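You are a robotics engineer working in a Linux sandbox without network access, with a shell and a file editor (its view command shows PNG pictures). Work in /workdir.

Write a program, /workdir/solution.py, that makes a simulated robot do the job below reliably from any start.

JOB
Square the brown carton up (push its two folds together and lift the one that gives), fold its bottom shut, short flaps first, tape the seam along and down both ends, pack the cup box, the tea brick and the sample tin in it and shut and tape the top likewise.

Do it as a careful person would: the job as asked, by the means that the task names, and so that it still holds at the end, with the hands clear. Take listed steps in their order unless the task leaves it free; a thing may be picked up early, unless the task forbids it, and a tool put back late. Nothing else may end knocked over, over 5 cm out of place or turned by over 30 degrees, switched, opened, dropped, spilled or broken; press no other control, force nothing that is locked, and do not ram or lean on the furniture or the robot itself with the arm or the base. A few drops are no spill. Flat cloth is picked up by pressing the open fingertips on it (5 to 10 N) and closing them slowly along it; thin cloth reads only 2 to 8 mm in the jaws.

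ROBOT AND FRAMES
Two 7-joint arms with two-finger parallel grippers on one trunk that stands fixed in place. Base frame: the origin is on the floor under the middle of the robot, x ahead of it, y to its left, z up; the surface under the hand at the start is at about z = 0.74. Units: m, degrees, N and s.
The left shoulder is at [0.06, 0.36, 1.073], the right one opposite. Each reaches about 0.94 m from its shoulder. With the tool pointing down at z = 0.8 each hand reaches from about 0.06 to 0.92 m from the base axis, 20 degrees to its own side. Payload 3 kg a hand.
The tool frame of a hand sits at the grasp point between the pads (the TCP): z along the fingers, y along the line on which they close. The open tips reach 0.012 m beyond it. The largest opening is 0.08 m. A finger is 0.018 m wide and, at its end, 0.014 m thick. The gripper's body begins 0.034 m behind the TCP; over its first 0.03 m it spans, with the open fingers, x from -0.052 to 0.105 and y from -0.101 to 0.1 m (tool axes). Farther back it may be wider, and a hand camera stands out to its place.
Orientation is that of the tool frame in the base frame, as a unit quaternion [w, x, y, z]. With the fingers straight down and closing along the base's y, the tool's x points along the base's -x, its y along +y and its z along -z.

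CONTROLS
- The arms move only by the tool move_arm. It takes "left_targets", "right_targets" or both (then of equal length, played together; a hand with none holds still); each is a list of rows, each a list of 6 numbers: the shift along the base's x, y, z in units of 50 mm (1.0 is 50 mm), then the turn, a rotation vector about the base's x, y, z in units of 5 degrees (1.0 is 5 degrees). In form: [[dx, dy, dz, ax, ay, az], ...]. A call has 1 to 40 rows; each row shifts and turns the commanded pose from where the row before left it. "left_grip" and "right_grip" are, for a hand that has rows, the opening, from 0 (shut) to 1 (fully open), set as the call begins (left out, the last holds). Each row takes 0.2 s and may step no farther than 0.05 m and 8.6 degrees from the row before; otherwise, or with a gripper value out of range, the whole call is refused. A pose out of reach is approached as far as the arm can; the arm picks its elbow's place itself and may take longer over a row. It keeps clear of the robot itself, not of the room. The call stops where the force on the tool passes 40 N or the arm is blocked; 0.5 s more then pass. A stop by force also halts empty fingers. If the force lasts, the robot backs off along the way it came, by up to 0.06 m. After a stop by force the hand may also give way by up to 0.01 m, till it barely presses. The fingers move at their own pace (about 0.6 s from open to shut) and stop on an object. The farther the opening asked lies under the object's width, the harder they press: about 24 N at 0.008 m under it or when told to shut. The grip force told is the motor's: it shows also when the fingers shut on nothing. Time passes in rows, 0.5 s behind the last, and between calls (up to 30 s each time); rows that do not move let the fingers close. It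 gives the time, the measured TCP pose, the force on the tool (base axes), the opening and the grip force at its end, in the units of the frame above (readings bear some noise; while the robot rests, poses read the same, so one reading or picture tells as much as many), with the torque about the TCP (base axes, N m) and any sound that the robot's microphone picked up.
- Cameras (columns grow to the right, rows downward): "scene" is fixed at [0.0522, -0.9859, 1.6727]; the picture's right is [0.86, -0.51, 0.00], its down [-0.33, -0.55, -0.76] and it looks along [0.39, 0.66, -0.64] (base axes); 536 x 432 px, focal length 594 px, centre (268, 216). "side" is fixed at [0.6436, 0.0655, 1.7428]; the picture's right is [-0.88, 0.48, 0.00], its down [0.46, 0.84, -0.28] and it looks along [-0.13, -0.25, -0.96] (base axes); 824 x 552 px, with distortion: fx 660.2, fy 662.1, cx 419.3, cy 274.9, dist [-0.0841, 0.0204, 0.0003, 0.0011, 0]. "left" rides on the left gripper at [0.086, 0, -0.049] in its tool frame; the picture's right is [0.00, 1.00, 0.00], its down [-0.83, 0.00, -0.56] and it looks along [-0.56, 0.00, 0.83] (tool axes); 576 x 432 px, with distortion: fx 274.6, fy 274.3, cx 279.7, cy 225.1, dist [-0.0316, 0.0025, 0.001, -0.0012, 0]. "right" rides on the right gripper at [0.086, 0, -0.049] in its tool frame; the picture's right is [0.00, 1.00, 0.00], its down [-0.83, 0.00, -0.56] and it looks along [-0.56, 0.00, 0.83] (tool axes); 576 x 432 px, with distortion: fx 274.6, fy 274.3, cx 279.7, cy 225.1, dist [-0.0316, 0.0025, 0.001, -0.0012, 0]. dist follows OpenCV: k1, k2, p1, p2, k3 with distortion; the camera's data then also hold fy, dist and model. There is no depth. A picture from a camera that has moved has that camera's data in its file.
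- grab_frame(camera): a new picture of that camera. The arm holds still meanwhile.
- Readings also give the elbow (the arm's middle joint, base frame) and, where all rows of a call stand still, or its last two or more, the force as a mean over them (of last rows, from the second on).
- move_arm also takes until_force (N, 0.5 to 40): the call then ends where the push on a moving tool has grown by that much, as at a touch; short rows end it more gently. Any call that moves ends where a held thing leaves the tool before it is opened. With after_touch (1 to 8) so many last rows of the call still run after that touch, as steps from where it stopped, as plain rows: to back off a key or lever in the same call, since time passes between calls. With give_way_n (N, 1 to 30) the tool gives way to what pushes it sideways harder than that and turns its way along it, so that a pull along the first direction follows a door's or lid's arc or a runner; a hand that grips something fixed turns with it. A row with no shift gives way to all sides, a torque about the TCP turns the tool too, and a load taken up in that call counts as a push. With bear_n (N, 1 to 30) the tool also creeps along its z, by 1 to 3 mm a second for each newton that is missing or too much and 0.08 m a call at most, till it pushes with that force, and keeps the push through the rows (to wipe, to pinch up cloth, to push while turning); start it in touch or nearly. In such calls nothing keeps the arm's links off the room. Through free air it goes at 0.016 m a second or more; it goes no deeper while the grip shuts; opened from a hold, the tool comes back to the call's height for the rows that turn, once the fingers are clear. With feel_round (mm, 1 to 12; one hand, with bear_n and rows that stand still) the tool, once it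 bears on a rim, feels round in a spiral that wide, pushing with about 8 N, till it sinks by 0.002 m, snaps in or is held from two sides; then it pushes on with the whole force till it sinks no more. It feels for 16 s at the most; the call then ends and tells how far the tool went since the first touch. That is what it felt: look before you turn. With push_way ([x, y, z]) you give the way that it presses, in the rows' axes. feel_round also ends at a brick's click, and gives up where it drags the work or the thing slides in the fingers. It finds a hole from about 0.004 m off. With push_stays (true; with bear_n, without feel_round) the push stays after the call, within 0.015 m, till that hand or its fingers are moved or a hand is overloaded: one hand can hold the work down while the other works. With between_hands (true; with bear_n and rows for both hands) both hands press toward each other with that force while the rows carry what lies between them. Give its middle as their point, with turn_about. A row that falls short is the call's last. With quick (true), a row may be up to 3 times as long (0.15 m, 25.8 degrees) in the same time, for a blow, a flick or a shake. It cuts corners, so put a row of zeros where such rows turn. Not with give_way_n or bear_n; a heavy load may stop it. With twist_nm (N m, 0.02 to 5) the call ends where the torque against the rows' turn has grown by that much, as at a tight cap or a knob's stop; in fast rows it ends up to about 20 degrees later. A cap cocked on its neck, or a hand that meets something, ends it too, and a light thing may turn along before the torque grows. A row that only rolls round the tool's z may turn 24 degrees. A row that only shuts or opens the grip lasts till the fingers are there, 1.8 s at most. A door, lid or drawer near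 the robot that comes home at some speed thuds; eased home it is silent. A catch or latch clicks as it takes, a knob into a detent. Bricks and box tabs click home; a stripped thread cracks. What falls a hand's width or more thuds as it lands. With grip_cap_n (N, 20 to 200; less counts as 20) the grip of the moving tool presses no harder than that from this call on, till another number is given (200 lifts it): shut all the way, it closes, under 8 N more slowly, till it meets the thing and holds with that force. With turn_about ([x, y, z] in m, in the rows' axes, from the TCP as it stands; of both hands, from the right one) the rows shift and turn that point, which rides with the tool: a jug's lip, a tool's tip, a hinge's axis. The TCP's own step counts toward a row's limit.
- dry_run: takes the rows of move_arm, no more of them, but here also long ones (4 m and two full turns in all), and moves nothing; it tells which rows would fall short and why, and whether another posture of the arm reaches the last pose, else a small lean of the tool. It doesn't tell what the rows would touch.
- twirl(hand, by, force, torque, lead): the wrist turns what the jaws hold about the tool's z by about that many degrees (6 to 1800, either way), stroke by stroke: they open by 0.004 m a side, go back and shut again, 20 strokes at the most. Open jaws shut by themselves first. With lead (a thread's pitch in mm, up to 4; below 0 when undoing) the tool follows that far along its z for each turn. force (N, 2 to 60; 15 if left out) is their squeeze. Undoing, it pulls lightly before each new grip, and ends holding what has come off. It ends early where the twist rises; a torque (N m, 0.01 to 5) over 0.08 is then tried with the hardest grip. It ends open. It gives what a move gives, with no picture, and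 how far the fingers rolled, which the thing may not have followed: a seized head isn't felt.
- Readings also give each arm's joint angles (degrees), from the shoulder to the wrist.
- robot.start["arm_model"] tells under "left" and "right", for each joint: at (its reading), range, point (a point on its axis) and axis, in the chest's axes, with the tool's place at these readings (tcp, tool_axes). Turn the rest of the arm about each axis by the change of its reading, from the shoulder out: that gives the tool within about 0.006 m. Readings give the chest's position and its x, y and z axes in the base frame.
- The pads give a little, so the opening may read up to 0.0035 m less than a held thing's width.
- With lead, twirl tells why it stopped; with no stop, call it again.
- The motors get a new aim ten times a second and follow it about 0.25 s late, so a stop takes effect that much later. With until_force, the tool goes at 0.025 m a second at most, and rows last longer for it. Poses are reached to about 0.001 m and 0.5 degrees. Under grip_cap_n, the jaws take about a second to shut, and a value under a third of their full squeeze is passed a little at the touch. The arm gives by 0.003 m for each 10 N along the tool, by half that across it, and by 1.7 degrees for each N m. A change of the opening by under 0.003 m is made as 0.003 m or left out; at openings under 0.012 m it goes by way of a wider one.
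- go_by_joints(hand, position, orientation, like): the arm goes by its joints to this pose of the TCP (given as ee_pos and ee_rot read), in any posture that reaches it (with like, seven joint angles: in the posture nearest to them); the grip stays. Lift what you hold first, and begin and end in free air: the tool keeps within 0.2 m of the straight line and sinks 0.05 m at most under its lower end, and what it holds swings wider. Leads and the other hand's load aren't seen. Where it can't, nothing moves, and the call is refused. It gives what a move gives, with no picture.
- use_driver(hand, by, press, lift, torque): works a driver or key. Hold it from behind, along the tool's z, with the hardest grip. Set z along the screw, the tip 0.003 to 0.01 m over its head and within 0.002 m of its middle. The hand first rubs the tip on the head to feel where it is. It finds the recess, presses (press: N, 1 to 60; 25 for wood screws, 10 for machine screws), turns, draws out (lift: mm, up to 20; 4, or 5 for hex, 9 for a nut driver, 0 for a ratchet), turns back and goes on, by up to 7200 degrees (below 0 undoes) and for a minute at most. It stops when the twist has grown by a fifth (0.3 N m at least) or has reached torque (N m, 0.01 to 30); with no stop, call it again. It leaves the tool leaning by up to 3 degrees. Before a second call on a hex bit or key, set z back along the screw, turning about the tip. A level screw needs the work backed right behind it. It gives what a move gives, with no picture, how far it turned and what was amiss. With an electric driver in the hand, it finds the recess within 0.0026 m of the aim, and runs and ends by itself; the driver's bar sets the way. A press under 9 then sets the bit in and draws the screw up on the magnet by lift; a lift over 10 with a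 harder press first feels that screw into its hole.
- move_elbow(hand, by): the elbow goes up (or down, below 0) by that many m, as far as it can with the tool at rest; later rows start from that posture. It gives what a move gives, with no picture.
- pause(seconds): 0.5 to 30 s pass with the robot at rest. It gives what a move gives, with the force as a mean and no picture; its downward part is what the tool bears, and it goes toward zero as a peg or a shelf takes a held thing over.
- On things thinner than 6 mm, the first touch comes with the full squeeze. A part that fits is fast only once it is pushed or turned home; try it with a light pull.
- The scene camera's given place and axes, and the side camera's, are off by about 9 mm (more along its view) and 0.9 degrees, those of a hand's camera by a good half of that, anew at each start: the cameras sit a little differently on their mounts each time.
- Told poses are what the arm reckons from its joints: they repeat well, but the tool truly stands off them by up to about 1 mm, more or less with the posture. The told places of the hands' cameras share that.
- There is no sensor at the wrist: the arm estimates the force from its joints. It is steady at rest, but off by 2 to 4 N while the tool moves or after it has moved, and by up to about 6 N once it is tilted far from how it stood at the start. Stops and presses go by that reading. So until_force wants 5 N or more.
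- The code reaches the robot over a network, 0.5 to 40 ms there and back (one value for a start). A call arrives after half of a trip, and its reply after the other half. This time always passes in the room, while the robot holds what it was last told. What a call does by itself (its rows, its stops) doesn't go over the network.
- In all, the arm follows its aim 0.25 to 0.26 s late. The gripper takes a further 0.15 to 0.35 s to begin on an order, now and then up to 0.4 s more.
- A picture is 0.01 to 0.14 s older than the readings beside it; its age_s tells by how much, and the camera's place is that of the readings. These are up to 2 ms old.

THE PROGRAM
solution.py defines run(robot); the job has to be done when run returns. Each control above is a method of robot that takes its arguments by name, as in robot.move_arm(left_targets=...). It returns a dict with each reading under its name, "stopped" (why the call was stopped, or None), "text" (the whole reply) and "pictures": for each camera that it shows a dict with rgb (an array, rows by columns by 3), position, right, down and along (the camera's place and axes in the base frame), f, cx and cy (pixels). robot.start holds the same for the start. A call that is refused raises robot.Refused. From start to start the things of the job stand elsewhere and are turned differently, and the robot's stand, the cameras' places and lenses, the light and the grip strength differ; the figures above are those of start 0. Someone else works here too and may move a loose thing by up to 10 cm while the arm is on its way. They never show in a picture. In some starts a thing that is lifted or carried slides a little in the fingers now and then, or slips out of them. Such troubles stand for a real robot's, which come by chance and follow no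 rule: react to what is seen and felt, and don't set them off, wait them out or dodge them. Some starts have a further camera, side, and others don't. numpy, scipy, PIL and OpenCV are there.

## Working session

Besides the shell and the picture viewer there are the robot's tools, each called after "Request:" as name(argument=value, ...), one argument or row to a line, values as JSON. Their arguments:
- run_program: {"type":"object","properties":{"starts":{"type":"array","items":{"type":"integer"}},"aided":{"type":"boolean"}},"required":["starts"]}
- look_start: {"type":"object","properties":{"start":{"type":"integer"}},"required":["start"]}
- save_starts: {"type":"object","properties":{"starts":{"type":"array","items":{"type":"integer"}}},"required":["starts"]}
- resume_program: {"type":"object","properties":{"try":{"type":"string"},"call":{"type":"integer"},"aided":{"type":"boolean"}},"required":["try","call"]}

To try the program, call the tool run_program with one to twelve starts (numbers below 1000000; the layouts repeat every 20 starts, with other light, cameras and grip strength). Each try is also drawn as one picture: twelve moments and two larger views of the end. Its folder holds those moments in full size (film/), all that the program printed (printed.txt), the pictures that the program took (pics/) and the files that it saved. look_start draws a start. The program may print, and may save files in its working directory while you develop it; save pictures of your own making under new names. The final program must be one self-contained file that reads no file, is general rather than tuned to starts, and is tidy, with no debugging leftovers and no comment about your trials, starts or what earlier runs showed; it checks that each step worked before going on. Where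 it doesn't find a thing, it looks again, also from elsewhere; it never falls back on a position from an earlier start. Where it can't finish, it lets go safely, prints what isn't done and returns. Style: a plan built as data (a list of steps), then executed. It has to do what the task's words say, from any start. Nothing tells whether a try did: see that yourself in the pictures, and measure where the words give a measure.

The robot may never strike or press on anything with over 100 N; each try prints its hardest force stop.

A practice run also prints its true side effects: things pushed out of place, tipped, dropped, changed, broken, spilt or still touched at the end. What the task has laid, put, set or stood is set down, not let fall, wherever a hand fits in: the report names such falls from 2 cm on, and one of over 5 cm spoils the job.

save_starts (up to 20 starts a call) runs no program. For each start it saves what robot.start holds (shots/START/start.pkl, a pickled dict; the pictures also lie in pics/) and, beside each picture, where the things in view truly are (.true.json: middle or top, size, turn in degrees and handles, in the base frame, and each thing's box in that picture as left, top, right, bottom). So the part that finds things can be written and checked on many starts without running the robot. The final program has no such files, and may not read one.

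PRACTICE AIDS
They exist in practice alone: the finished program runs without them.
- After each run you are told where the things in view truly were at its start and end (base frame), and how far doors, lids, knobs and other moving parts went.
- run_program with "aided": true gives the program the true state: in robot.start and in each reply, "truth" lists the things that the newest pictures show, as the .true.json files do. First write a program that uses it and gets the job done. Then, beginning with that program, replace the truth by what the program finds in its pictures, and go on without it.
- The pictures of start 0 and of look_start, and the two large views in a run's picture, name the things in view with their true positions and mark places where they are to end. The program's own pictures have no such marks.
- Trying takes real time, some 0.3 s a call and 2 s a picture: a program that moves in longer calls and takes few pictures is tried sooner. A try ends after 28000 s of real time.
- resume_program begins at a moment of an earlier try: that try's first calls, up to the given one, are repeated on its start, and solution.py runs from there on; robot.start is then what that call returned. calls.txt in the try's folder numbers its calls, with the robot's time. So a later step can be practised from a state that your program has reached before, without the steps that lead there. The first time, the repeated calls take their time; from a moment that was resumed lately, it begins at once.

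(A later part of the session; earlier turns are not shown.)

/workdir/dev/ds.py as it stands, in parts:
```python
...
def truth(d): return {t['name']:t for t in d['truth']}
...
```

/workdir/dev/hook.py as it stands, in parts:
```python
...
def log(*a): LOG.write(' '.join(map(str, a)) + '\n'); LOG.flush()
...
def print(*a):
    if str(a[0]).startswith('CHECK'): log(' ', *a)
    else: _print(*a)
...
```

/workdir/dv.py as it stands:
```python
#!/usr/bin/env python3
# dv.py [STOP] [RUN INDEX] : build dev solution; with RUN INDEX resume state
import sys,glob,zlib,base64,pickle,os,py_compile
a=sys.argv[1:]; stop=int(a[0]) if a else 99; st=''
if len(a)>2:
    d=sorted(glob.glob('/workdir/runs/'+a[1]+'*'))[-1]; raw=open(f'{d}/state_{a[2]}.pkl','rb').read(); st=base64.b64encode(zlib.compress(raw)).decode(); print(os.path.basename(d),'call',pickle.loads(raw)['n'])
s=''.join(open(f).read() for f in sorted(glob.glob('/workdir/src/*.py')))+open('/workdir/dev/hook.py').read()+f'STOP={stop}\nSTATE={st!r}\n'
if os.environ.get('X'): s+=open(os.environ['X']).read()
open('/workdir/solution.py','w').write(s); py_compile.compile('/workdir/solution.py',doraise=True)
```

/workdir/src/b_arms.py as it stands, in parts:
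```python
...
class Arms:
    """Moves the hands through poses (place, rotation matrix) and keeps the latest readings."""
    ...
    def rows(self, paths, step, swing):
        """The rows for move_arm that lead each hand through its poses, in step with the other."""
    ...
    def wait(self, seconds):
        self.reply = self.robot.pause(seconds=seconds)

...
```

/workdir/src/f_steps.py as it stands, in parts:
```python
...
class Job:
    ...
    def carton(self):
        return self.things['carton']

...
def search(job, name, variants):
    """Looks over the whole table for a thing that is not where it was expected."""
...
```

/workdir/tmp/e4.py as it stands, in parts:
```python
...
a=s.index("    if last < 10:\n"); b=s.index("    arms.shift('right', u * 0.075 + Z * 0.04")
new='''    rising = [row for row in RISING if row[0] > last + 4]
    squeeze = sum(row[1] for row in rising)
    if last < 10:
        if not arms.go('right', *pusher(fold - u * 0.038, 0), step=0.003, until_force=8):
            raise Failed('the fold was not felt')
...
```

```bash
cd /workdir && python3 - <<'E'
import cv2,numpy as np
d='runs/085_start40/pics/'
import glob
ims=[cv2.imread(d+n+'.png') for n in ('234_left','488_left')]
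top=np.hstack([cv2.resize(i[40:330,130:450],None,fx=2,fy=2,interpolation=cv2.INTER_CUBIC) for i in ims])
f=sorted(glob.glob('runs/085_start40/film/*.png'))[-1]; e=cv2.imread(f); e=cv2.resize(e,(640,int(e.shape[0]*640/e.shape[1])))
g=cv2.resize(cv2.imread(d+'231_right.png'),(640,480)); h=max(e.shape[0],480)
pad=lambda a:np.vstack([a,np.zeros((h-a.shape[0],640,3),np.uint8)])
cv2.imwrite('/tmp/a.png',np.vstack([top,np.hstack([pad(e),pad(g)])]))
E
sed -n '/STEP 9/,/FAILED check/p' runs/085_start40/log.txt | head -52 | cut -c1-175
```

```text
STEP 9 tape the bottom call 155 t=290
   .156 294s move r[ 0.412 -0.568  1.   ] F[ 0 -2  1] g80 q[-14 -11 -13 140 -12  65 -26]    
   .157 296s move r[ 0.411 -0.568  0.828] F[ 0 -2 -1] g80 q[-14  11 -14 146 -10  37 -25]    
   .158 pic right
    locate red 0.6005 -0.5856 5.2 q0.87 []
  SEE tape gun q0.87 err [1.1 0.3] 0.2 tilt 0
   .159 298s move r[ 0.411 -0.568  0.829] F[ 0 -2  0] g48 q[-14  11 -14 146 -10  37 -25]    
   .160 301s move r[ 0.411 -0.568  0.769] F[-1 -1  2] g48 q[-15  21 -12 144  -8  28 -26]    
   .161 302s move r[ 0.411 -0.568  0.769] F[ 0 -1  1] g22 q[-15  21 -12 144  -8  28 -25]    GUN[-1  1  0] tilt0/0 G20
   .162 303s paus l[0.515 0.161 1.173] F[ 1 -1  0] g80 q[ 22 -10   0 114   3  79 -68] r[ 0.411 -0.568  0.769] F[ 0 -2  1] g22 q[-15  21 -12 144  -8  28 -25]    GUN[-1  1  0] t
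   .163 307s move r[ 0.444 -0.584  0.872] F[-3 -1 -5] g22 q[-36  45  -5  93  22 116 -46]    GUN[-1  0 -1] tilt69/67 G20
   .164 308s move r[ 0.458 -0.597  0.929] F[-3 -1 -6] g22 q[-44  52  -3  84  37 136 -37]    GUN[ 0  1 -2] tilt90/88 G20
   .165 312s move r[ 0.568 -0.237  1.19 ] F[-3 -1 -3] g22 q[-17  27  11  93  70 133   8]    GUN[-1  1 -1] tilt92/90 G20
   .166 314s move l[ 0.429 -0.063  0.999] F[ 0 -1  0] g76 q[  36    7   13  121   -2   52 -102]    
   .167 316s move l[ 0.43  -0.063  0.961] F[ 0 -1  4] g76 q[  36   10   13  123   -4   47 -101]   bbf=55 fbf=52 
   .168 317s move l[ 0.43  -0.063  0.936] F[ 1 -1  9] g47 q[  36   13   13  124   -5   43 -101]   bbf=90 fbf=89 
   .169 320s move r[0.637 0.045 1.151] F[-4 -1 -3] g22 q[ 3 40 20 83 88 99 60]    GUN[-1  1 -2] tilt93/90 G20
   .170 pic right
  CHECK handle 21.6
   .171 322s move r[0.602 0.027 1.065] F[-3  0 -4] g22 q[  3  43  17  90  84 103  41]    GUN[-1  0 -1] tilt93/90 G20
   .172 323s move r[0.589 0.021 1.055] F[-2  1 -4] g22 q[  2  41  17  94  83 103  38]    GUN[-1  1 -2] tilt93/90 G20
   .173 329s move r[0.565 0.008 1.129] F[-4  0 -4] g22 q[  0  30  19 102  86 104  42]  rip  GUN[ 1  1 -1] tilt92/90 G20
   .174 332s move r[0.597 0.024 1.148] F[-3 -1 -4] g22 q[  1  32  19  95  88 101  56]    GUN[ 1  1 -2] tilt92/90 G20
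   .175 336s move r[0.597 0.025 1.124] F[-2 -1  2] g22 q[  1  34  19  95  88 101  54]    GUN[ 1  1 -2] tilt92/90 G20
   .176 338s move r[0.592 0.021 1.123] F[-2  1  7] g22 q[  0  34  19  97  88 101  53]    GUN[ 1  0 -1] tilt92/90 G20
   .177 341s move l[0.458 0.178 1.095] F[ 0 -1  0] g48 q[  28  -20   -3  136   -1   64 -127]    
   .178 349s move r[ 0.396 -0.08   1.081] F[-3 -2  0] g22 q[ -7  11  18 132  72 112 -13]  rip, rip, rip, rip  GUN[0 2 0] tilt91/89 G20
   .179 355s move r[ 0.256 -0.151  1.029] F[-3 -1 -1] g22 q[-10  -4  15 156  59 112 -47]  rip, rip, rip, rip  GUN[ 0  3 -1] tilt90/89 G20
   .180 357s move l[ 0.548 -0.001  0.985] F[0 0 1] g68 q[  33   15    4  112   -2   53 -115]    
   .181 359s move l[ 0.549 -0.002  0.935] F[-1 -2 14] g68 q[  33   20    4  114   -2   47 -115]    
   .182 361s move r[ 0.233 -0.163  1.013] F[-4 -1 -4] g22 q[-10  -4  14 160  57 110 -51]    GUN[ 0  0 -1] tilt90/90 G20
   .183 367s move r[ 0.246 -0.156  0.957] F[-8 -2 -4] g24 q[ -9   9  14 156  56 102 -56]    GUN[ 2 -3 -2] tilt90/89 G20
   .184 370s move r[ 0.252 -0.155  0.997] F[-3 -2 -5] g24 q[-10   5  13 157  59 109 -33]  snap  GUN[ 3 -3 -1] tilt90/90 G20
   .185 372s move r[ 0.258 -0.151  1.131] F[-4 -2 -5] g24 q[-10 -19  11 158  68 125 -10]    GUN[ 2 -3 -1] tilt90/90 G20
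   .186 374s move r[ 0.405 -0.357  1.191] F[-4 -1 -4] g24 q[-21   7  -4 118  50 145 -13]    GUN[ 3 -3 -2] tilt90/90 G20
   .187 376s move l[ 0.549 -0.001  1.095] F[ 0 -1  1] g68 q[  31    9    6  103   -1   67 -116]    
   .188 380s move r[ 0.444 -0.586  0.913] F[-4  0 -3] g22 q[-32  41 -10  93  24 120 -48]    GUN[ 2 -1 -5] tilt70/67 G20
   .189 383s move r[ 0.413 -0.57   0.8  ] F[-1 -2  0] g22 q[-12  16 -16 145  -7  32 -27]    GUN[ 2  0 -9] tilt9/0 G20
   .190 387s move r[ 0.413 -0.569  0.771] F[-2 -2  0] g22 q[-13  21 -15 144  -6  28 -28] row 12 (right hand): the force on the tool changed by as mu   GUN[ 3  1 -2] tilt0/0 G2
   .191 388s move r[ 0.413 -0.569  0.771] F[-2 -1  1] g48 q[-13  21 -15 144  -6  28 -28]    
   .192 390s move r[ 0.412 -0.569  0.97 ] F[0 0 1] g48 q[-11  -9 -17 142 -12  60 -26]    
   .193 393s move l[0.513 0.16  1.175] F[ 1 -2  1] g80 q[ 24 -10  -1 114   3  80 -68] r[ 0.513 -0.226  1.173] F[-1 -1  0] g80 q[ 18 -14  -2 118   2  80 -75]    
   .194 pic left
   .195 pic right
    locate card 0.4870 -0.0324 27.4 q0.89 [ 2. 79. 77.]
  SEE carton 0.487 -0.032 27.4 q0.89 [ 2. 79. 77.] err (array([-0.5, -0.9]), np.float64(0.2)) bbf=90 fbf=90 lbf=90 rbf=90 rw=87 cpu 1.7
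   .196 396s move l[0.56  0.145 1.103] F[ 0 -1  1] g80 q[  23   -1   -6  116   24   69 -105] r[ 0.413 -0.209  1.102] F[-1  0  0] g80 q[ 19 -39  -1 155  21  51 -61]    
   .197 pic left
  CHECK tape top 69 tail 6 0 0 0 0 0 0 0 0 0 0 1
  FAILED check
STEP 9 tape the bottom call 197 t=396
   .198 398s move r[ 0.41 -0.57  1.  ] F[-1 -1  0] g80 q[-19 -12  -9 141 -11  64 -27]    
```

View /tmp/a.png

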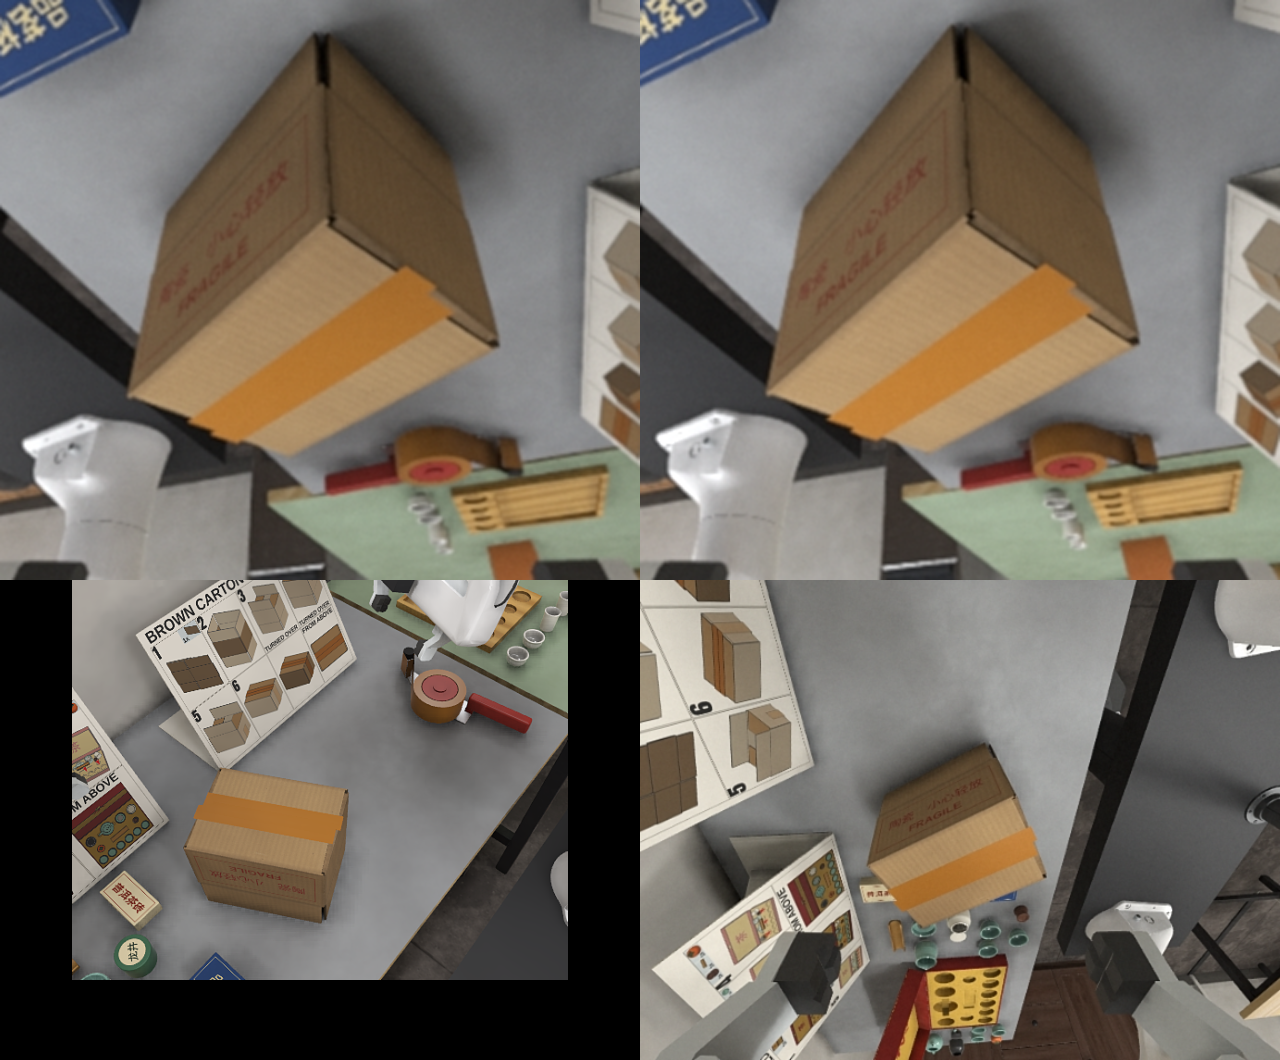

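```bash
cd /workdir && for r in runs/085_start4[1-7] runs/080_start* runs/084*; do echo $(basename $r); grep "CHECK tape" $r/log.txt | cut -c12- ; done | paste -sd' ' | sed 's/ 08/\n08/g' | cut -c1-260
```

```text
085_start41 e top 68 tail 39 23 19 18 18 16 17 18 18 18 9 0 e top 65 tail 74 71 70 70 70 70 67 60 34 6 0 0
085_start42 e top 69 tail 40 22 18 17 18 17 17 18 17 16 6 0 e top 66 tail 70 57 56 54 52 45 46 42 35 15 1 0 e top 68 tail 35 27 26 25 23 23 22 22 23 28 30 29 e top 67 tail 52 41 39 38 34 33 30 29 27 25 25 24
085_start43 e top 68 tail 27 19 17 17 18 18 18 17 17 9 2 0 e top 64 tail 66 57 56 53 51 48 46 44 35 16 3 1 e top 66 tail 29 27 27 26 26 27 27 27 30 32 32 31 e top 62 tail 46 37 35 32 32 30 29 27 26 25 25 25
085_start44 e top 69 tail 30 13 11 11 12 10 11 10 11 8 1 1 e top 70 tail 73 58 56 52 49 46 44 42 31 11 1 0 e top 69 tail 34 24 21 20 20 20 19 20 22 27 26 25 e top 69 tail 45 34 32 30 28 26 24 24 22 19 19 19
085_start45 e top 67 tail 23 19 16 17 17 16 16 15 15 6 0 1 e top 64 tail 48 34 30 27 23 23 22 20 15 8 1 0
085_start46 e top 67 tail 27 21 20 19 18 19 20 19 18 7 1 0 e top 64 tail 64 53 49 46 44 41 40 38 35 26 5 0
085_start47 e top 70 tail 43 25 20 19 18 17 19 19 17 18 8 2 e top 68 tail 86 79 78 79 79 78 76 74 63 23 2 0
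080_start84 e top 70 tail 31 21 20 21 20 17 5 0 0 0 0 0 e top 67 tail 71 66 60 60 57 52 53 48 33 7 1 0 e top 68 tail 0 0 0 0 0 0 0 3 22 32 33 32 e top 68 tail 33 30 27 29 28 20 2 5 24 35 35 32 e top 64 tail 55 43 39 36 36 34 33 31 30 29 26 27
080_start85 e top 68 tail 29 19 16 16 16 15 17 16 17 11 1 0 e top 62 tail 53 41 34 36 30 29 29 27 24 17 6 1 e top 66 tail 35 26 25 24 24 21 24 24 27 31 31 32 e top 62 tail 41 34 34 31 33 30 31 28 30 27 26 27
080_start86 e top 68 tail 24 18 18 18 15 18 18 16 19 10 1 -1 e top 65 tail 61 50 47 43 41 38 38 34 27 11 1 0
080_start87 e top 69 tail 41 21 16 16 15 15 16 16 14 15 9 2 e top 67 tail 86 79 78 77 75 77 77 74 54 13 0 1 e top 69 tail 39 27 26 26 25 24 23 22 22 28 31 31 e top 67 tail 83 78 75 69 68 63 63 55 39 28 26 28
080_start88 e top 68 tail 31 16 17 17 17 15 17 15 14 10 3 0 e top 64 tail 57 51 48 44 40 37 37 34 21 5 0 0 e top 68 tail 31 24 24 24 24 24 23 23 27 28 31 28 e top 64 tail 43 32 30 27 26 24 22 21 19 20 19 19
080_start89 e top 65 tail 48 33 19 18 16 21 19 18 18 19 16 3 e top 66 tail 83 77 76 74 71 73 75 71 68 33 5 0 e top 67 tail 40 26 27 22 21 24 24 23 26 26 31 30 e top 63 tail 80 80 76 72 72 68 64 64 53 34 27 26
080_start90 e top 70 tail 39 21 19 18 18 17 17 18 17 14 5 0 e top 67 tail 52 41 39 38 38 37 36 35 32 16 2 0 e top 69 tail 36 24 23 23 23 21 21 21 22 27 30 30 e top 67 tail 38 31 30 29 30 28 28 27 28 27 27 25
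080_start91 e top 64 tail 25 13 10 10 9 9 10 8 8 5 3 0 e top 69 tail 53 42 39 35 32 30 30 26 21 5 0 0 e top 60 tail 20 16 15 13 12 12 12 11 17 19 21 19 e top 68 tail 37 33 30 29 27 28 26 25 25 25 25 23
080_start92 e top 69 tail 31 18 17 15 17 17 19 18 19 12 3 1 e top 63 tail 71 66 64 60 58 56 55 51 36 10 0 0 e top 67 tail 33 27 26 26 26 24 25 26 29 32 33 31 e top 63 tail 53 45 43 41 38 37 35 34 33 32 30 30
080_start93 e top 68 tail 32 19 18 17 17 17 17 16 15 9 1 0 e top 66 tail 49 36 30 28 25 24 23 22 19 14 5 1 e top 68 tail 34 23 22 21 22 21 20 20 21 26 28 27 e top 66 tail 40 31 29 29 28 28 28 26 26 26 25 25
080_start94 e top 68 tail 38 23 19 17 17 16 17 19 18 17 9 1 e top 67 tail 82 77 77 77 74 75 74 71 45 12 1 0 e top 67 tail 37 28 26 25 26 26 25 25 27 31 32 33 e top 65 tail 79 74 72 69 66 62 59 53 37 27 26 25
080_start95 e top 68 tail 27 17 16 15 17 16 17 17 16 10 1 0 e top 66 tail 67 55 50 46 46 43 40 36 27 11 1 -1 e top 66 tail 31 26 25 25 25 24 24 25 26 29 30 29 e top 64 tail 41 28 25 22 22 20 19 18 16 16 15 15
084_start107 e top -3 tail -3 1 0 0 0 -1 0 0 0 -1 0 0 e top 69 tail 35 20 15 15 15 14 17 17 15 14 5 1 e top 69 tail 82 77 76 76 75 74 74 73 50 9 0 0
```

```bash
cd /workdir && for r in runs/085_start4[0-7] runs/080_start* runs/077*; do python3 - $r <<'E'
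import sys,re
L=open(sys.argv[1]+'/log.txt').read().split('\n')
for i,l in enumerate(L):
    if 'CHECK handle' in l and len(L)>i+5 and 'FAILED' not in L[i+1]:
        f=lambda x:re.search(r'F\[[^\]]*\]',x).group(0)
        t=[x for x in L[i:i+40] if 'CHECK tape' in x]
        try: print(sys.argv[1][5:],re.search(r' G\d+',L[i+3]).group(0),f(L[i+1]),f(L[i+2]),f(L[i+3]),re.search(r'g\d+',L[i+3]).group(0),re.search(r'r\[[^\]]*\]',L[i+2]).group(0),re.search(r'r\[[^\]]*\]',L[i+3]).group(0),L[i+3].count('rip'),re.search(r'GUN\[[^\]]*\]',L[i+3]).group(0),t[0].split('tail')[1][:28] if t else '')
        except Exception as e: pass
E
done | head -75
```

```text
085_start40  G20 F[-3  0 -4] F[-2  1 -4] F[-4  0 -4] g22 r[0.589 0.021 1.055] r[0.565 0.008 1.129] 1 GUN[ 1  1 -1]  6 0 0 0 0 0 0 0 0 0 0 1
085_start40  G20 F[-4  0 -5] F[-1  0 -4] F[-5  0 -4] g22 r[0.59  0.021 1.054] r[0.566 0.009 1.129] 1 GUN[ 2  1 -2]  7 0 0 0 0 0 0 0 0 0 0 0
085_start40  G20 F[-3 -2 -4] F[-3  0 -4] F[-4 -1 -4] g22 r[0.589 0.022 1.054] r[0.566 0.01  1.129] 0 GUN[ 2  1 -1]  8 0 0 0 0 0 1 0 0 0 1 0
085_start40  G20 F[-5 -1 -3] F[-1  0 -4] F[-5  0 -4] g22 r[0.587 0.021 1.053] r[0.567 0.011 1.128] 1 GUN[ 1  1 -2]  11 0 0 0 0 0 0 0 0 0 0 0
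085_start40  G20 F[-5  0 -3] F[-2  1 -5] F[-5 -1 -4] g22 r[0.59  0.021 1.054] r[0.567 0.01  1.129] 1 GUN[ 1  1 -2]  13 0 0 0 0 0 0 1 0 0 0 0
085_start40  G20 F[-3 -1 -4] F[-2  2 -4] F[-4  0 -3] g22 r[0.588 0.022 1.054] r[0.563 0.009 1.13 ] 0 GUN[ 2  1 -2]  3 0 0 0 0 1 0 0 0 0 0 0
085_start41  G29 F[ 1  1 -7] F[ 1  2 -6] F[ 0  1 -7] g22 r[0.591 0.019 1.054] r[0.573 0.01  1.129] 2 GUN[0 0 1]  39 23 19 18 18 16 17 18 18 
085_start42  G27 F[-1  2 -2] F[ 3  1 -1] F[ 1 -2 -3] g22 r[0.589 0.018 1.056] r[0.579 0.012 1.13 ] 2 GUN[2 1 0]  40 22 18 17 18 17 17 18 17 
085_start42  G27 F[ 1  2 -2] F[ 2  0 -2] F[ 0 -1 -4] g22 r[0.591 0.019 0.987] r[0.577 0.011 1.061] 3 GUN[ 1  1 -1]  35 27 26 25 23 23 22 22 23 
085_start43  G26 F[-8 -2 -6] F[-5 -1 -6] F[-6 -1 -8] g22 r[0.589 0.027 1.055] r[0.572 0.019 1.13 ] 3 GUN[ 0  0 -1]  27 19 17 17 18 18 18 17 17 
085_start43  G26 F[-7 -1 -7] F[-5  0 -6] F[-7 -1 -8] g22 r[0.593 0.027 0.986] r[0.577 0.02  1.06 ] 2 GUN[-2  0 -1]  29 27 27 26 26 27 27 27 30 
085_start44  G41 F[ 3 -3 -1] F[5 0 0] F[ 1 -3 -1] g22 r[0.589 0.018 1.056] r[0.577 0.013 1.131] 2 GUN[1 1 0]  30 13 11 11 12 10 11 10 11 
085_start44  G41 F[ 2 -3 -1] F[ 5 -2  0] F[ 3 -2 -1] g22 r[0.589 0.02  0.987] r[0.58  0.015 1.061] 3 GUN[ 3  1 -1]  34 24 21 20 20 20 19 20 22 
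085_start45  G32 F[ 2  2 -8] F[ 4  3 -7] F[ 2  2 -7] g22 r[0.582 0.04  1.054] r[0.571 0.035 1.128] 2 GUN[0 0 0]  23 19 16 17 17 16 16 15 15 
085_start46  G30 F[ 1 -1  2] F[4 0 1] F[3 0 2] g22 r[0.565 0.021 1.055] r[0.553 0.016 1.129] 2 GUN[0 1 1]  27 21 20 19 18 19 20 19 18 
085_start47  G43 F[ 2 -2 -6] F[ 3  0 -6] F[ 1  0 -6] g22 r[0.59  0.016 1.056] r[0.578 0.01  1.129] 2 GUN[-1  1 -1]  43 25 20 19 18 17 19 19 17 
080_start84  G20 F[ 3 -1 -9] F[  3   3 -12] F[  2  -1 -15] g22 r[0.588 0.017 1.055] r[0.572 0.009 1.129] 1 GUN[ 2  1 -1]  31 21 20 21 20 17 5 0 0 0 0
080_start84  G20 F[  0  -1 -11] F[  0  -1 -11] F[ -1   0 -13] g22 r[0.59  0.019 0.985] r[0.578 0.012 1.059] 0 GUN[0 1 0]  0 0 0 0 0 0 0 3 22 32 33 32
080_start84  G20 F[  1   0 -11] F[  1   1 -12] F[  2   3 -11] g22 r[0.591 0.018 0.985] r[0.574 0.011 1.06 ] 1 GUN[ 1  0 -1]  33 30 27 29 28 20 2 5 24 35
080_start85  G23 F[ 0 -6 -4] F[ 3 -4 -4] F[ 0 -4 -5] g22 r[0.584 0.04  1.054] r[0.57  0.034 1.129] 2 GUN[ 2  1 -1]  29 19 16 16 16 15 17 16 17 
080_start85  G25 F[ 0 -5 -4] F[ 2 -3 -4] F[ 0 -6 -4] g22 r[0.588 0.042 0.985] r[0.572 0.034 1.06 ] 3 GUN[0 1 1]  35 26 25 24 24 21 24 24 27 
080_start86  G42 F[ 4  2 -9] F[  7   1 -10] F[  3   0 -11] g22 r[0.566 0.019 1.056] r[0.552 0.012 1.13 ] 2 GUN[ 1  1 -1]  24 18 18 18 15 18 18 16 19 
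080_start87  G23 F[ 4  2 -4] F[ 6  2 -5] F[ 4  1 -5] g22 r[0.59  0.019 1.055] r[0.575 0.011 1.13 ] 2 GUN[ 1  1 -1]  41 21 16 16 15 15 16 16 14 
080_start87  G23 F[ 3  2 -5] F[ 6  3 -4] F[ 3  2 -5] g22 r[0.59  0.021 0.983] r[0.578 0.016 1.058] 3 GUN[1 1 0]  39 27 26 26 25 24 23 22 22 
080_start88  G31 F[ 3  2 -3] F[ 6  4 -3] F[ 0  3 -4] g22 r[0.589 0.018 1.054] r[0.577 0.012 1.129] 3 GUN[1 2 0]  31 16 17 17 17 15 17 15 14 
080_start88  G31 F[ 2  2 -4] F[ 4  2 -4] F[ 2  3 -4] g22 r[0.59  0.019 0.985] r[0.58  0.014 1.06 ] 3 GUN[-1  1  0]  31 24 24 24 24 24 23 23 27 
080_start89  G30 F[ 0  3 -1] F[ 3  5 -1] F[ 0  4 -1] g22 r[0.589 0.018 1.056] r[0.579 0.013 1.13 ] 2 GUN[ 1  1 -1]  48 33 19 18 16 21 19 18 18 
080_start89  G30 F[ 0  5 -1] F[ 3  5 -2] F[ 0  4 -2] g22 r[0.59  0.018 0.985] r[0.58  0.013 1.06 ] 3 GUN[-1  1  0]  40 26 27 22 21 24 24 23 26 
080_start90  G42 F[ 1  2 -2] F[ 3  0 -2] F[ 1  2 -4] g22 r[0.591 0.019 1.055] r[0.58  0.014 1.129] 2 GUN[0 2 0]  39 21 19 18 18 17 17 18 17 
080_start90  G42 F[ 0  0 -4] F[ 3  2 -3] F[ 0  0 -2] g22 r[0.59  0.021 0.984] r[0.581 0.017 1.058] 3 GUN[0 1 1]  36 24 23 23 23 21 21 21 22 
080_start91  G32 F[ 2 -4 -2] F[ 4 -3 -3] F[ 1 -3 -4] g22 r[0.566 0.02  1.056] r[0.554 0.014 1.131] 3 GUN[-1  1 -1]  25 13 10 10 9 9 10 8 8 5 3 
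080_start91  G32 F[ 1 -5 -3] F[ 4 -2 -2] F[ 2 -4 -4] g22 r[0.567 0.02  0.986] r[0.557 0.015 1.061] 4 GUN[-1  1  0]  20 16 15 13 12 12 12 11 17 
080_start92  G29 F[ 0 -5 -4] F[ 1 -4 -5] F[ 0 -4 -6] g22 r[0.591 0.016 1.055] r[0.581 0.012 1.129] 2 GUN[1 1 1]  31 18 17 15 17 17 19 18 19 
080_start92  G29 F[ 0 -5 -5] F[ 1 -3 -6] F[-2 -4 -4] g22 r[0.592 0.018 0.985] r[0.579 0.012 1.06 ] 2 GUN[-1  1 -1]  33 27 26 26 26 24 25 26 29 
080_start93  G30 F[ 2  1 -4] F[ 2  1 -4] F[ 1  1 -5] g22 r[ 0.592 -0.015  1.053] r[ 0.577 -0.023  1.127] 2 GUN[-1  1  2]  32 19 18 17 17 17 17 16 15 
080_start93  G31 F[ 2  0 -3] F[ 3  0 -4] F[ 2  0 -5] g22 r[ 0.591 -0.017  0.985] r[ 0.578 -0.023  1.061] 3 GUN[0 1 1]  34 23 22 21 22 21 20 20 21 
080_start94  G42 F[ 1 -3 -4] F[ 3 -2 -4] F[ 0 -1 -6] g22 r[0.589 0.02  1.055] r[0.579 0.014 1.13 ] 2 GUN[-1  1 -1]  38 23 19 17 17 16 17 19 18 
080_start94  G42 F[ 1 -2 -5] F[ 1 -1 -5] F[ 1 -3 -6] g22 r[0.59  0.018 0.987] r[0.577 0.012 1.062] 5 GUN[ 0  1 -1]  37 28 26 25 26 26 25 25 27 
080_start95  G34 F[ 1  4 -3] F[ 3  5 -3] F[-1  4 -3] g22 r[0.587 0.019 1.055] r[0.576 0.014 1.13 ] 2 GUN[0 0 0]  27 17 16 15 17 16 17 17 16 
080_start95  G34 F[ 1  3 -3] F[ 0  5 -4] F[ 0  3 -4] g22 r[0.591 0.02  0.986] r[0.578 0.013 1.06 ] 3 GUN[0 0 1]  31 26 25 25 25 24 24 25 26 
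077_start72  G30 F[ 5  0 -4] F[ 6  0 -5] F[ 3  0 -6] g22 r[0.59  0.015 1.055] r[0.577 0.008 1.129] 3 GUN[ 0  0 -1]  25 15 13 12 14 15 14 14 14 
077_start72  G30 F[ 4  0 -4] F[ 7  2 -6] F[ 4  0 -5] g22 r[0.591 0.017 0.985] r[0.582 0.013 1.059] 3 GUN[2 1 1]  31 25 25 25 25 24 24 24 27 
077_start73  G34 F[-7 -3 -7] F[-2 -2 -8] F[-5 -3 -7] g22 r[ 0.589 -0.017  1.055] r[ 0.58  -0.023  1.129] 2 GUN[1 1 0]  36 20 17 16 17 15 18 15 15 
077_start73  G34 F[-4 -2 -7] F[-1  0 -7] F[-4 -3 -8] g22 r[ 0.59  -0.021  0.985] r[ 0.575 -0.028  1.06 ] 2 GUN[0 1 1]  31 22 21 20 21 19 18 18 20 
077_start74  G25 F[-2 -1 -2] F[ 0  0 -2] F[-2  0 -4] g22 r[0.589 0.018 1.056] r[0.579 0.012 1.13 ] 2 GUN[ 0  1 -1]  34 18 17 16 16 17 18 15 16 
077_start74  G25 F[-2 -1 -3] F[ 1  2 -2] F[-2 -2 -4] g22 r[0.588 0.017 0.987] r[0.578 0.012 1.062] 3 GUN[ 1  1 -1]  35 27 26 25 25 27 26 26 29 
077_start75  G41 F[ 0 -1 -5] F[ 1  0 -5] F[-2 -2 -6] g22 r[0.59  0.021 1.055] r[0.578 0.015 1.13 ] 2 GUN[0 1 0]  26 14 14 14 16 13 16 14 16 
077_start75  G41 F[-2 -1 -4] F[ 1  0 -5] F[-1 -2 -4] g22 r[0.588 0.019 0.986] r[0.578 0.014 1.06 ] 3 GUN[1 1 1]  30 29 25 25 27 26 24 23 27 
077_start76  G36 F[-3  2 -6] F[ 1  4 -4] F[-1  2 -6] g22 r[0.591 0.017 1.056] r[0.583 0.013 1.131] 3 GUN[-1  1 -1]  31 22 22 21 22 23 22 20 18 
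077_start76  G36 F[-3  2 -4] F[ 0  2 -6] F[-3  1 -6] g22 r[0.592 0.017 0.986] r[0.582 0.012 1.06 ] 2 GUN[-2  1  0]  34 28 27 29 28 26 24 26 29 
077_start77  G32 F[ 3 -2 -6] F[ 4 -3 -6] F[ 3 -2 -7] g22 r[0.59  0.017 1.055] r[0.579 0.012 1.131] 3 GUN[-1  1  0]  28 18 19 19 16 20 18 19 15 
077_start77  G32 F[ 3 -4 -5] F[ 6 -1 -6] F[ 2 -4 -7] g22 r[0.589 0.016 0.985] r[0.58  0.012 1.06 ] 2 GUN[0 1 0]  29 27 29 28 26 27 28 27 34 
077_start78  G21 F[-2 -3 -5] F[ 0 -1 -5] F[-2 -2 -4] g22 r[0.54  0.02  1.055] r[0.527 0.012 1.13 ] 1 GUN[ 2  1 -3]  39 20 14 14 9 14 9 3 3 0 0 
077_start78  G22 F[-1 -3 -5] F[-1 -1 -5] F[-2  0 -6] g22 r[0.543 0.021 0.985] r[0.526 0.012 1.06 ] 2 GUN[-1  1  0]  34 21 22 24 20 23 21 18 23 
077_start79  G35 F[ 1 -2 -5] F[ 5  1 -6] F[ 4 -2 -7] g22 r[0.577 0.018 1.054] r[0.571 0.016 1.129] 2 GUN[1 1 0]  32 20 17 17 18 17 18 19 18 
077_start79  G35 F[ 4  0 -4] F[ 6  4 -4] F[ 2  0 -8] g22 r[0.578 0.02  0.985] r[0.566 0.014 1.06 ] 4 GUN[3 1 2]  37 30 28 29 27 28 27 27 29 
077_start80  G37 F[-9  2 -3] F[-5  4 -2] F[-8  2 -4] g22 r[0.589 0.019 1.056] r[0.578 0.013 1.131] 2 GUN[ 0  1 -1]  35 24 23 22 24 21 23 25 22 
077_start80  G36 F[-9  3 -2] F[-8  4 -3] F[-9  3 -3] g22 r[0.59  0.018 0.987] r[0.575 0.01  1.062] 3 GUN[ 2  0 -1]  36 31 32 26 28 26 26 23 27 
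077_start81  G38 F[ 2 -2 -1] F[ 8  1 -1] F[ 2  0 -3] g22 r[0.588 0.016 1.053] r[0.582 0.015 1.128] 2 GUN[0 1 2]  35 21 17 17 18 17 19 18 17 
077_start81  G38 F[ 3 -2  0] F[ 6  1 -1] F[ 4  0 -1] g22 r[0.59  0.019 0.986] r[0.582 0.015 1.06 ] 3 GUN[-1  1  0]  27 23 23 22 23 24 22 22 25 
077_start82  G34 F[ 1  1 -3] F[ 2  2 -4] F[ 0  1 -4] g22 r[0.589 0.014 1.056] r[0.576 0.007 1.131] 2 GUN[ 2  1 -1]  35 18 14 12 13 13 13 13 13 
077_start82  G34 F[ 0  2 -3] F[ 2  2 -3] F[ 1  0 -5] g22 r[0.589 0.02  0.985] r[0.577 0.013 1.06 ] 2 GUN[3 1 0]  33 23 22 21 22 21 20 18 20 
077_start83  G32 F[ 2  0 -3] F[ 2  0 -3] F[ 2  0 -3] g22 r[0.589 0.027 1.054] r[0.574 0.019 1.129] 2 GUN[0 1 0]  34 21 19 19 19 19 18 19 20 
077_start83  G32 F[ 2 -2 -2] F[ 2 -1 -2] F[ 1 -1 -3] g22 r[0.59  0.028 0.986] r[0.577 0.022 1.06 ] 3 GUN[1 1 0]  31 26 26 26 27 27 26 25 29 
```

```bash
cd /workdir && cat > dev/x_press.py <<'E'
import inspect
def gun_pose(P):
    t=P.truth.get('red tape gun'); return t and {k:v for k,v in t.items() if k in('centre','yaw','tilt','axes','quat','rot')}
_mv=Arms.move; _n=[0]
def move(self,paths,**o):
    if 'bear_n' in o and _n[0]==0:
        _n[0]=1; P=self.robot; rows=paths['right']; job=P.job
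        log('  CHECK bear',o, 'carton',job.carton.place,job.carton.yaw)
        for k in range(1):
            _mv(self,{'right':rows[:14]},push_stays=True,**o)
            P.grab_frame(camera='scene'); P.grab_frame(camera='left');P.grab_frame(camera='right')
            self.wait(1); log('  CHECK',P.truth.get('red tape gun'),P.truth.get('brown carton'),self.reply['right_torque'],self.reply['right_grip_force'])
        raise SystemError
    return _mv(self,paths,**o)
Arms.move=move
E
X=dev/x_press.py ./dv.py 10 085_start40 9
```

```text
085_start40 call 155
```

Request:
resume_program(
  try="085_start40",
  call=155,
  aided=true,
)

```text
start 40: the program ran to its end; ended at 327 s after 22 calls; force stops 0; side effects: carton back bottom is still touched; carton front bottom is still touched; tape gun is still touched; picture: runs/086_start40/film.png
truly, at the start (base frame, m): brown carton middle [0.513, -0.225, 0.742], turned -171.0 degrees; cup box middle [0.471, 0.122, 0.762], turned -135.0 degrees; brown carton inside top [0.504, -0.177, 0.813], turned -171.0 degrees; tea brick middle [0.636, 0.083, 0.753], turned 57.0 degrees; sample tin middle [0.515, -0.01, 0.762], turned -36.0 degrees; leaflet middle [0.804, 0.23, 0.873], turned -90.0 degrees; brown carton left top flap middle [0.557, -0.307, 0.748], turned to 0.0 degrees (shut 90.0, open 0.0); leaflet middle [0.804, -0.325, 0.873], turned -90.0 degrees; brown carton front top flap middle [0.528, -0.316, 0.742], turned to 0.0 degrees (shut 90.0, open 0.0); brown carton left wall middle [0.542, -0.221, 0.748], turned to 2.0 degrees (shut 90.0, open 0.0); celadon strainer middle [0.555, 0.295, 0.752], turned 90.0 degrees; small caddy middle [0.473, 0.265, 0.765], turned 90.0 degrees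; bamboo scoop middle [0.623, 0.34, 0.747], turned -90.0 degrees; red tape gun middle [0.454, -0.548, 0.769], turned 5.0 degrees; brown carton back top flap middle [0.39, -0.338, 0.751], turned to 0.0 degrees (shut 90.0, open 0.0); brown carton left bottom flap middle [0.528, -0.134, 0.748], turned to 0.0 degrees (shut 90.0, open 0.0)
truly, at the end (base frame, m): brown carton middle [0.518, -0.098, 0.867], turned 28.0 degrees; cup box middle [0.403, 0.164, 0.762], turned 180.0 degrees; brown carton inside top [0.485, -0.034, 0.916], turned 28.0 degrees; tea brick middle [0.632, 0.165, 0.753], turned -180.0 degrees; sample tin middle [0.549, 0.218, 0.762], turned -35.0 degrees; brown carton left bottom flap middle [0.43, -0.065, 0.918], turned to 90.6 degrees (shut 90.0, open 0.0); red tape gun middle [0.603, 0.03, 1.015], turned 39.0 degrees; brown carton front bottom flap middle [0.501, -0.066, 0.922], turned to 90.0 degrees (shut 90.0, open 0.0); brown carton left wall middle [0.397, -0.08, 0.866], turned to 87.2 degrees (shut 90.0, open 0.0); brown carton back bottom flap middle [0.474, 0.001, 0.922], turned to 90.3 degrees (shut 90.0, open 0.0); brown carton back wall middle [0.457, 0.032, 0.867], turned to 92.8 degrees (shut 90.0, open 0.0); brown carton right bottom flap middle [0.546, -0.001, 0.918], turned to 90.4 degrees (shut 90.0, open 0.0); brown carton left top flap middle [0.398, -0.08, 0.779], turned to 0.0 degrees (shut 90.0, open 0.0); brown carton front top flap middle [0.518, -0.097, 0.775], turned to 0.9 degrees (shut 90.0, open 0.0); brown carton back top flap middle [0.458, 0.032, 0.775], turned to 1.2 degrees (shut 90.0, open 0.0); small caddy middle [0.473, 0.265, 0.765], turned 90.0 degrees
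truly, parts that move: brown carton left top flap turns from 90 (shut) to 0 (open) degrees: 0 at the start, 0 to 0 on the way, 0 at the end; brown carton front top flap turns from 90 (shut) to 0 (open) degrees: 0 at the start, 0 to 1 on the way, 0.9 at the end; brown carton left wall turns from 90 (shut) to 0 (open) degrees: 2 at the start, 2 to 135 on the way, 87.2 at the end; brown carton back top flap turns from 90 (shut) to 0 (open) degrees: 0 at the start, 0 to 2.7 on the way, 1.2 at the end; brown carton left bottom flap turns from 90 (shut) to 0 (open) degrees: 0 at the start, 0 to 150.1 on the way, 90.6 at the end; brown carton back wall turns from 90 (shut) to 0 (open) degrees: 178 at the start, 45 to 178 on the way, 92.8 at the end; brown carton back bottom flap turns from 90 (shut) to 0 (open) degrees: 0 at the start, -0.2 to 90.3 on the way, 90.3 at the end; brown carton front bottom flap turns from 90 (shut) to 0 (open) degrees: 0 at the start, 0 to 90 on the way, 90 at the end
ction(job, **kw)
         ~~~~~~^^^^^^^^^^^
  File "solution.py", line 1556, in tape
    press(8, -u, 0.075)
    ~~~~~^^^^^^^^^^^^^^
  File "solution.py", line 1543, in press
    arms.move({'right': [(place, rot)] * rows + [(place + Z * rise, rot)]}, step=0.005,
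    ~~~~~~~~~^^^^^^^^^^^^^^^^^^^^^^^^^^^^^^^^^^^^^^^^^^^^^^^^^^^^^^^^^^^^^^^^^^^^^^^^^^
              bear_n=float(np.clip(force - idle @ way, 1, 30)), push_way=way.tolist())
              ^^^^^^^^^^^^^^^^^^^^^^^^^^^^^^^^^^^^^^^^^^^^^^^^^^^^^^^^^^^^^^^^^^^^^^^^
  File "solution.py", line 1871, in move
    raise SystemError
SystemError
```

```bash
cd /workdir && grep -v '^ *File\|^   *[~^]' runs/086_start40/log.txt | sed -n '/CHECK handle/,$p' | head -12 | cut -c1-900; ls runs/086_start40/pics/*.png runs/086_start40/film/*; python3 - <<'E'
import cv2,numpy as np,glob
fs=sorted(glob.glob('runs/086_start40/pics/*.png'))[-3:]+[sorted(glob.glob('runs/086_start40/film/*.png'))[-1]]
ims=[cv2.resize(cv2.imread(f),(720,540)) for f in fs]
cv2.imwrite('/tmp/a.png',np.vstack([np.hstack(ims[:2]),np.hstack(ims[2:])]))
E
```

```text
  CHECK handle 21.6
   .171 320s move r[0.603 0.027 1.064] F[-5 -2 -4] g22 q[  3  43  17  90  84 103  41]    GUN[-1  0 -2] tilt93/90 G20
   .172 322s move r[0.59  0.021 1.054] F[-2  1 -5] g22 q[  3  42  17  93  84 104  38]    GUN[-1  1 -1] tilt93/90 G20
  CHECK bear {'step': 0.005, 'bear_n': 2.9945596166908324, 'push_way': [-0.8893165967949773, -0.4572920190261358, -0.0]} carton [ 0.487 -0.033  0.74 ] 27.212504013491266
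   .173 325s move r[0.582 0.017 1.054] F[ 0  1 -4] g22 q[  2  40  17  96  83 104  36]    GUN[-2  2 -2] tilt93/90 G20
   .174 pic scene
   .175 pic left
   .176 pic right
   .177 327s paus l[ 0.429 -0.063  0.936] F[-1 -2 11] g47 q[  36   13   13  124   -4   43 -100] r[0.579 0.016 1.054] F[ 0  2 -4] g23 q[  2  40  17  96  83 104  36]    GUN[-1  3 -2] tilt93/90 G20
  CHECK {'name': 'red tape gun', 'centre': [0.603, 0.03, 1.015], 'size': [0.307, 0.125, 0.058], 'yaw': 39.0, 'tilt': 93, 'foot_top_z': [0.85, 1.18], 'handles': [[0.57, 0.008, 1.101]]} {'name': 'brown carton', 'centre': [0.518, -0.098, 0.867], 'size': [0.2, 0.111, 0.004], 'yaw': 28.0, 'tilt': 90, 'foot_top_z': [0.811, 0.922]} [0.2, -0.15, -0.83] 19.7
  FAILED Error Traceback (most recent call last):
    try: action(job, **kw)
runs/086_start40/film/00_0s.png
runs/086_start40/film/01_25s.png
runs/086_start40/film/02_45s.png
runs/086_start40/film/03_71s.png
runs/086_start40/film/04_91s.png
runs/086_start40/film/05_113s.png
runs/086_start40/film/06_133s.png
runs/086_start40/film/07_157s.png
runs/086_start40/film/08_199s.png
runs/086_start40/film/09_252s.png
runs/086_start40/film/10_299s.png
runs/086_start40/film/11_327s.png
runs/086_start40/pics/187_right.png
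runs/086_start40/pics/190_right.png
runs/086_start40/pics/204_right.png
runs/086_start40/pics/208_scene.png
runs/086_start40/pics/209_left.png
runs/086_start40/pics/210_right.png
```

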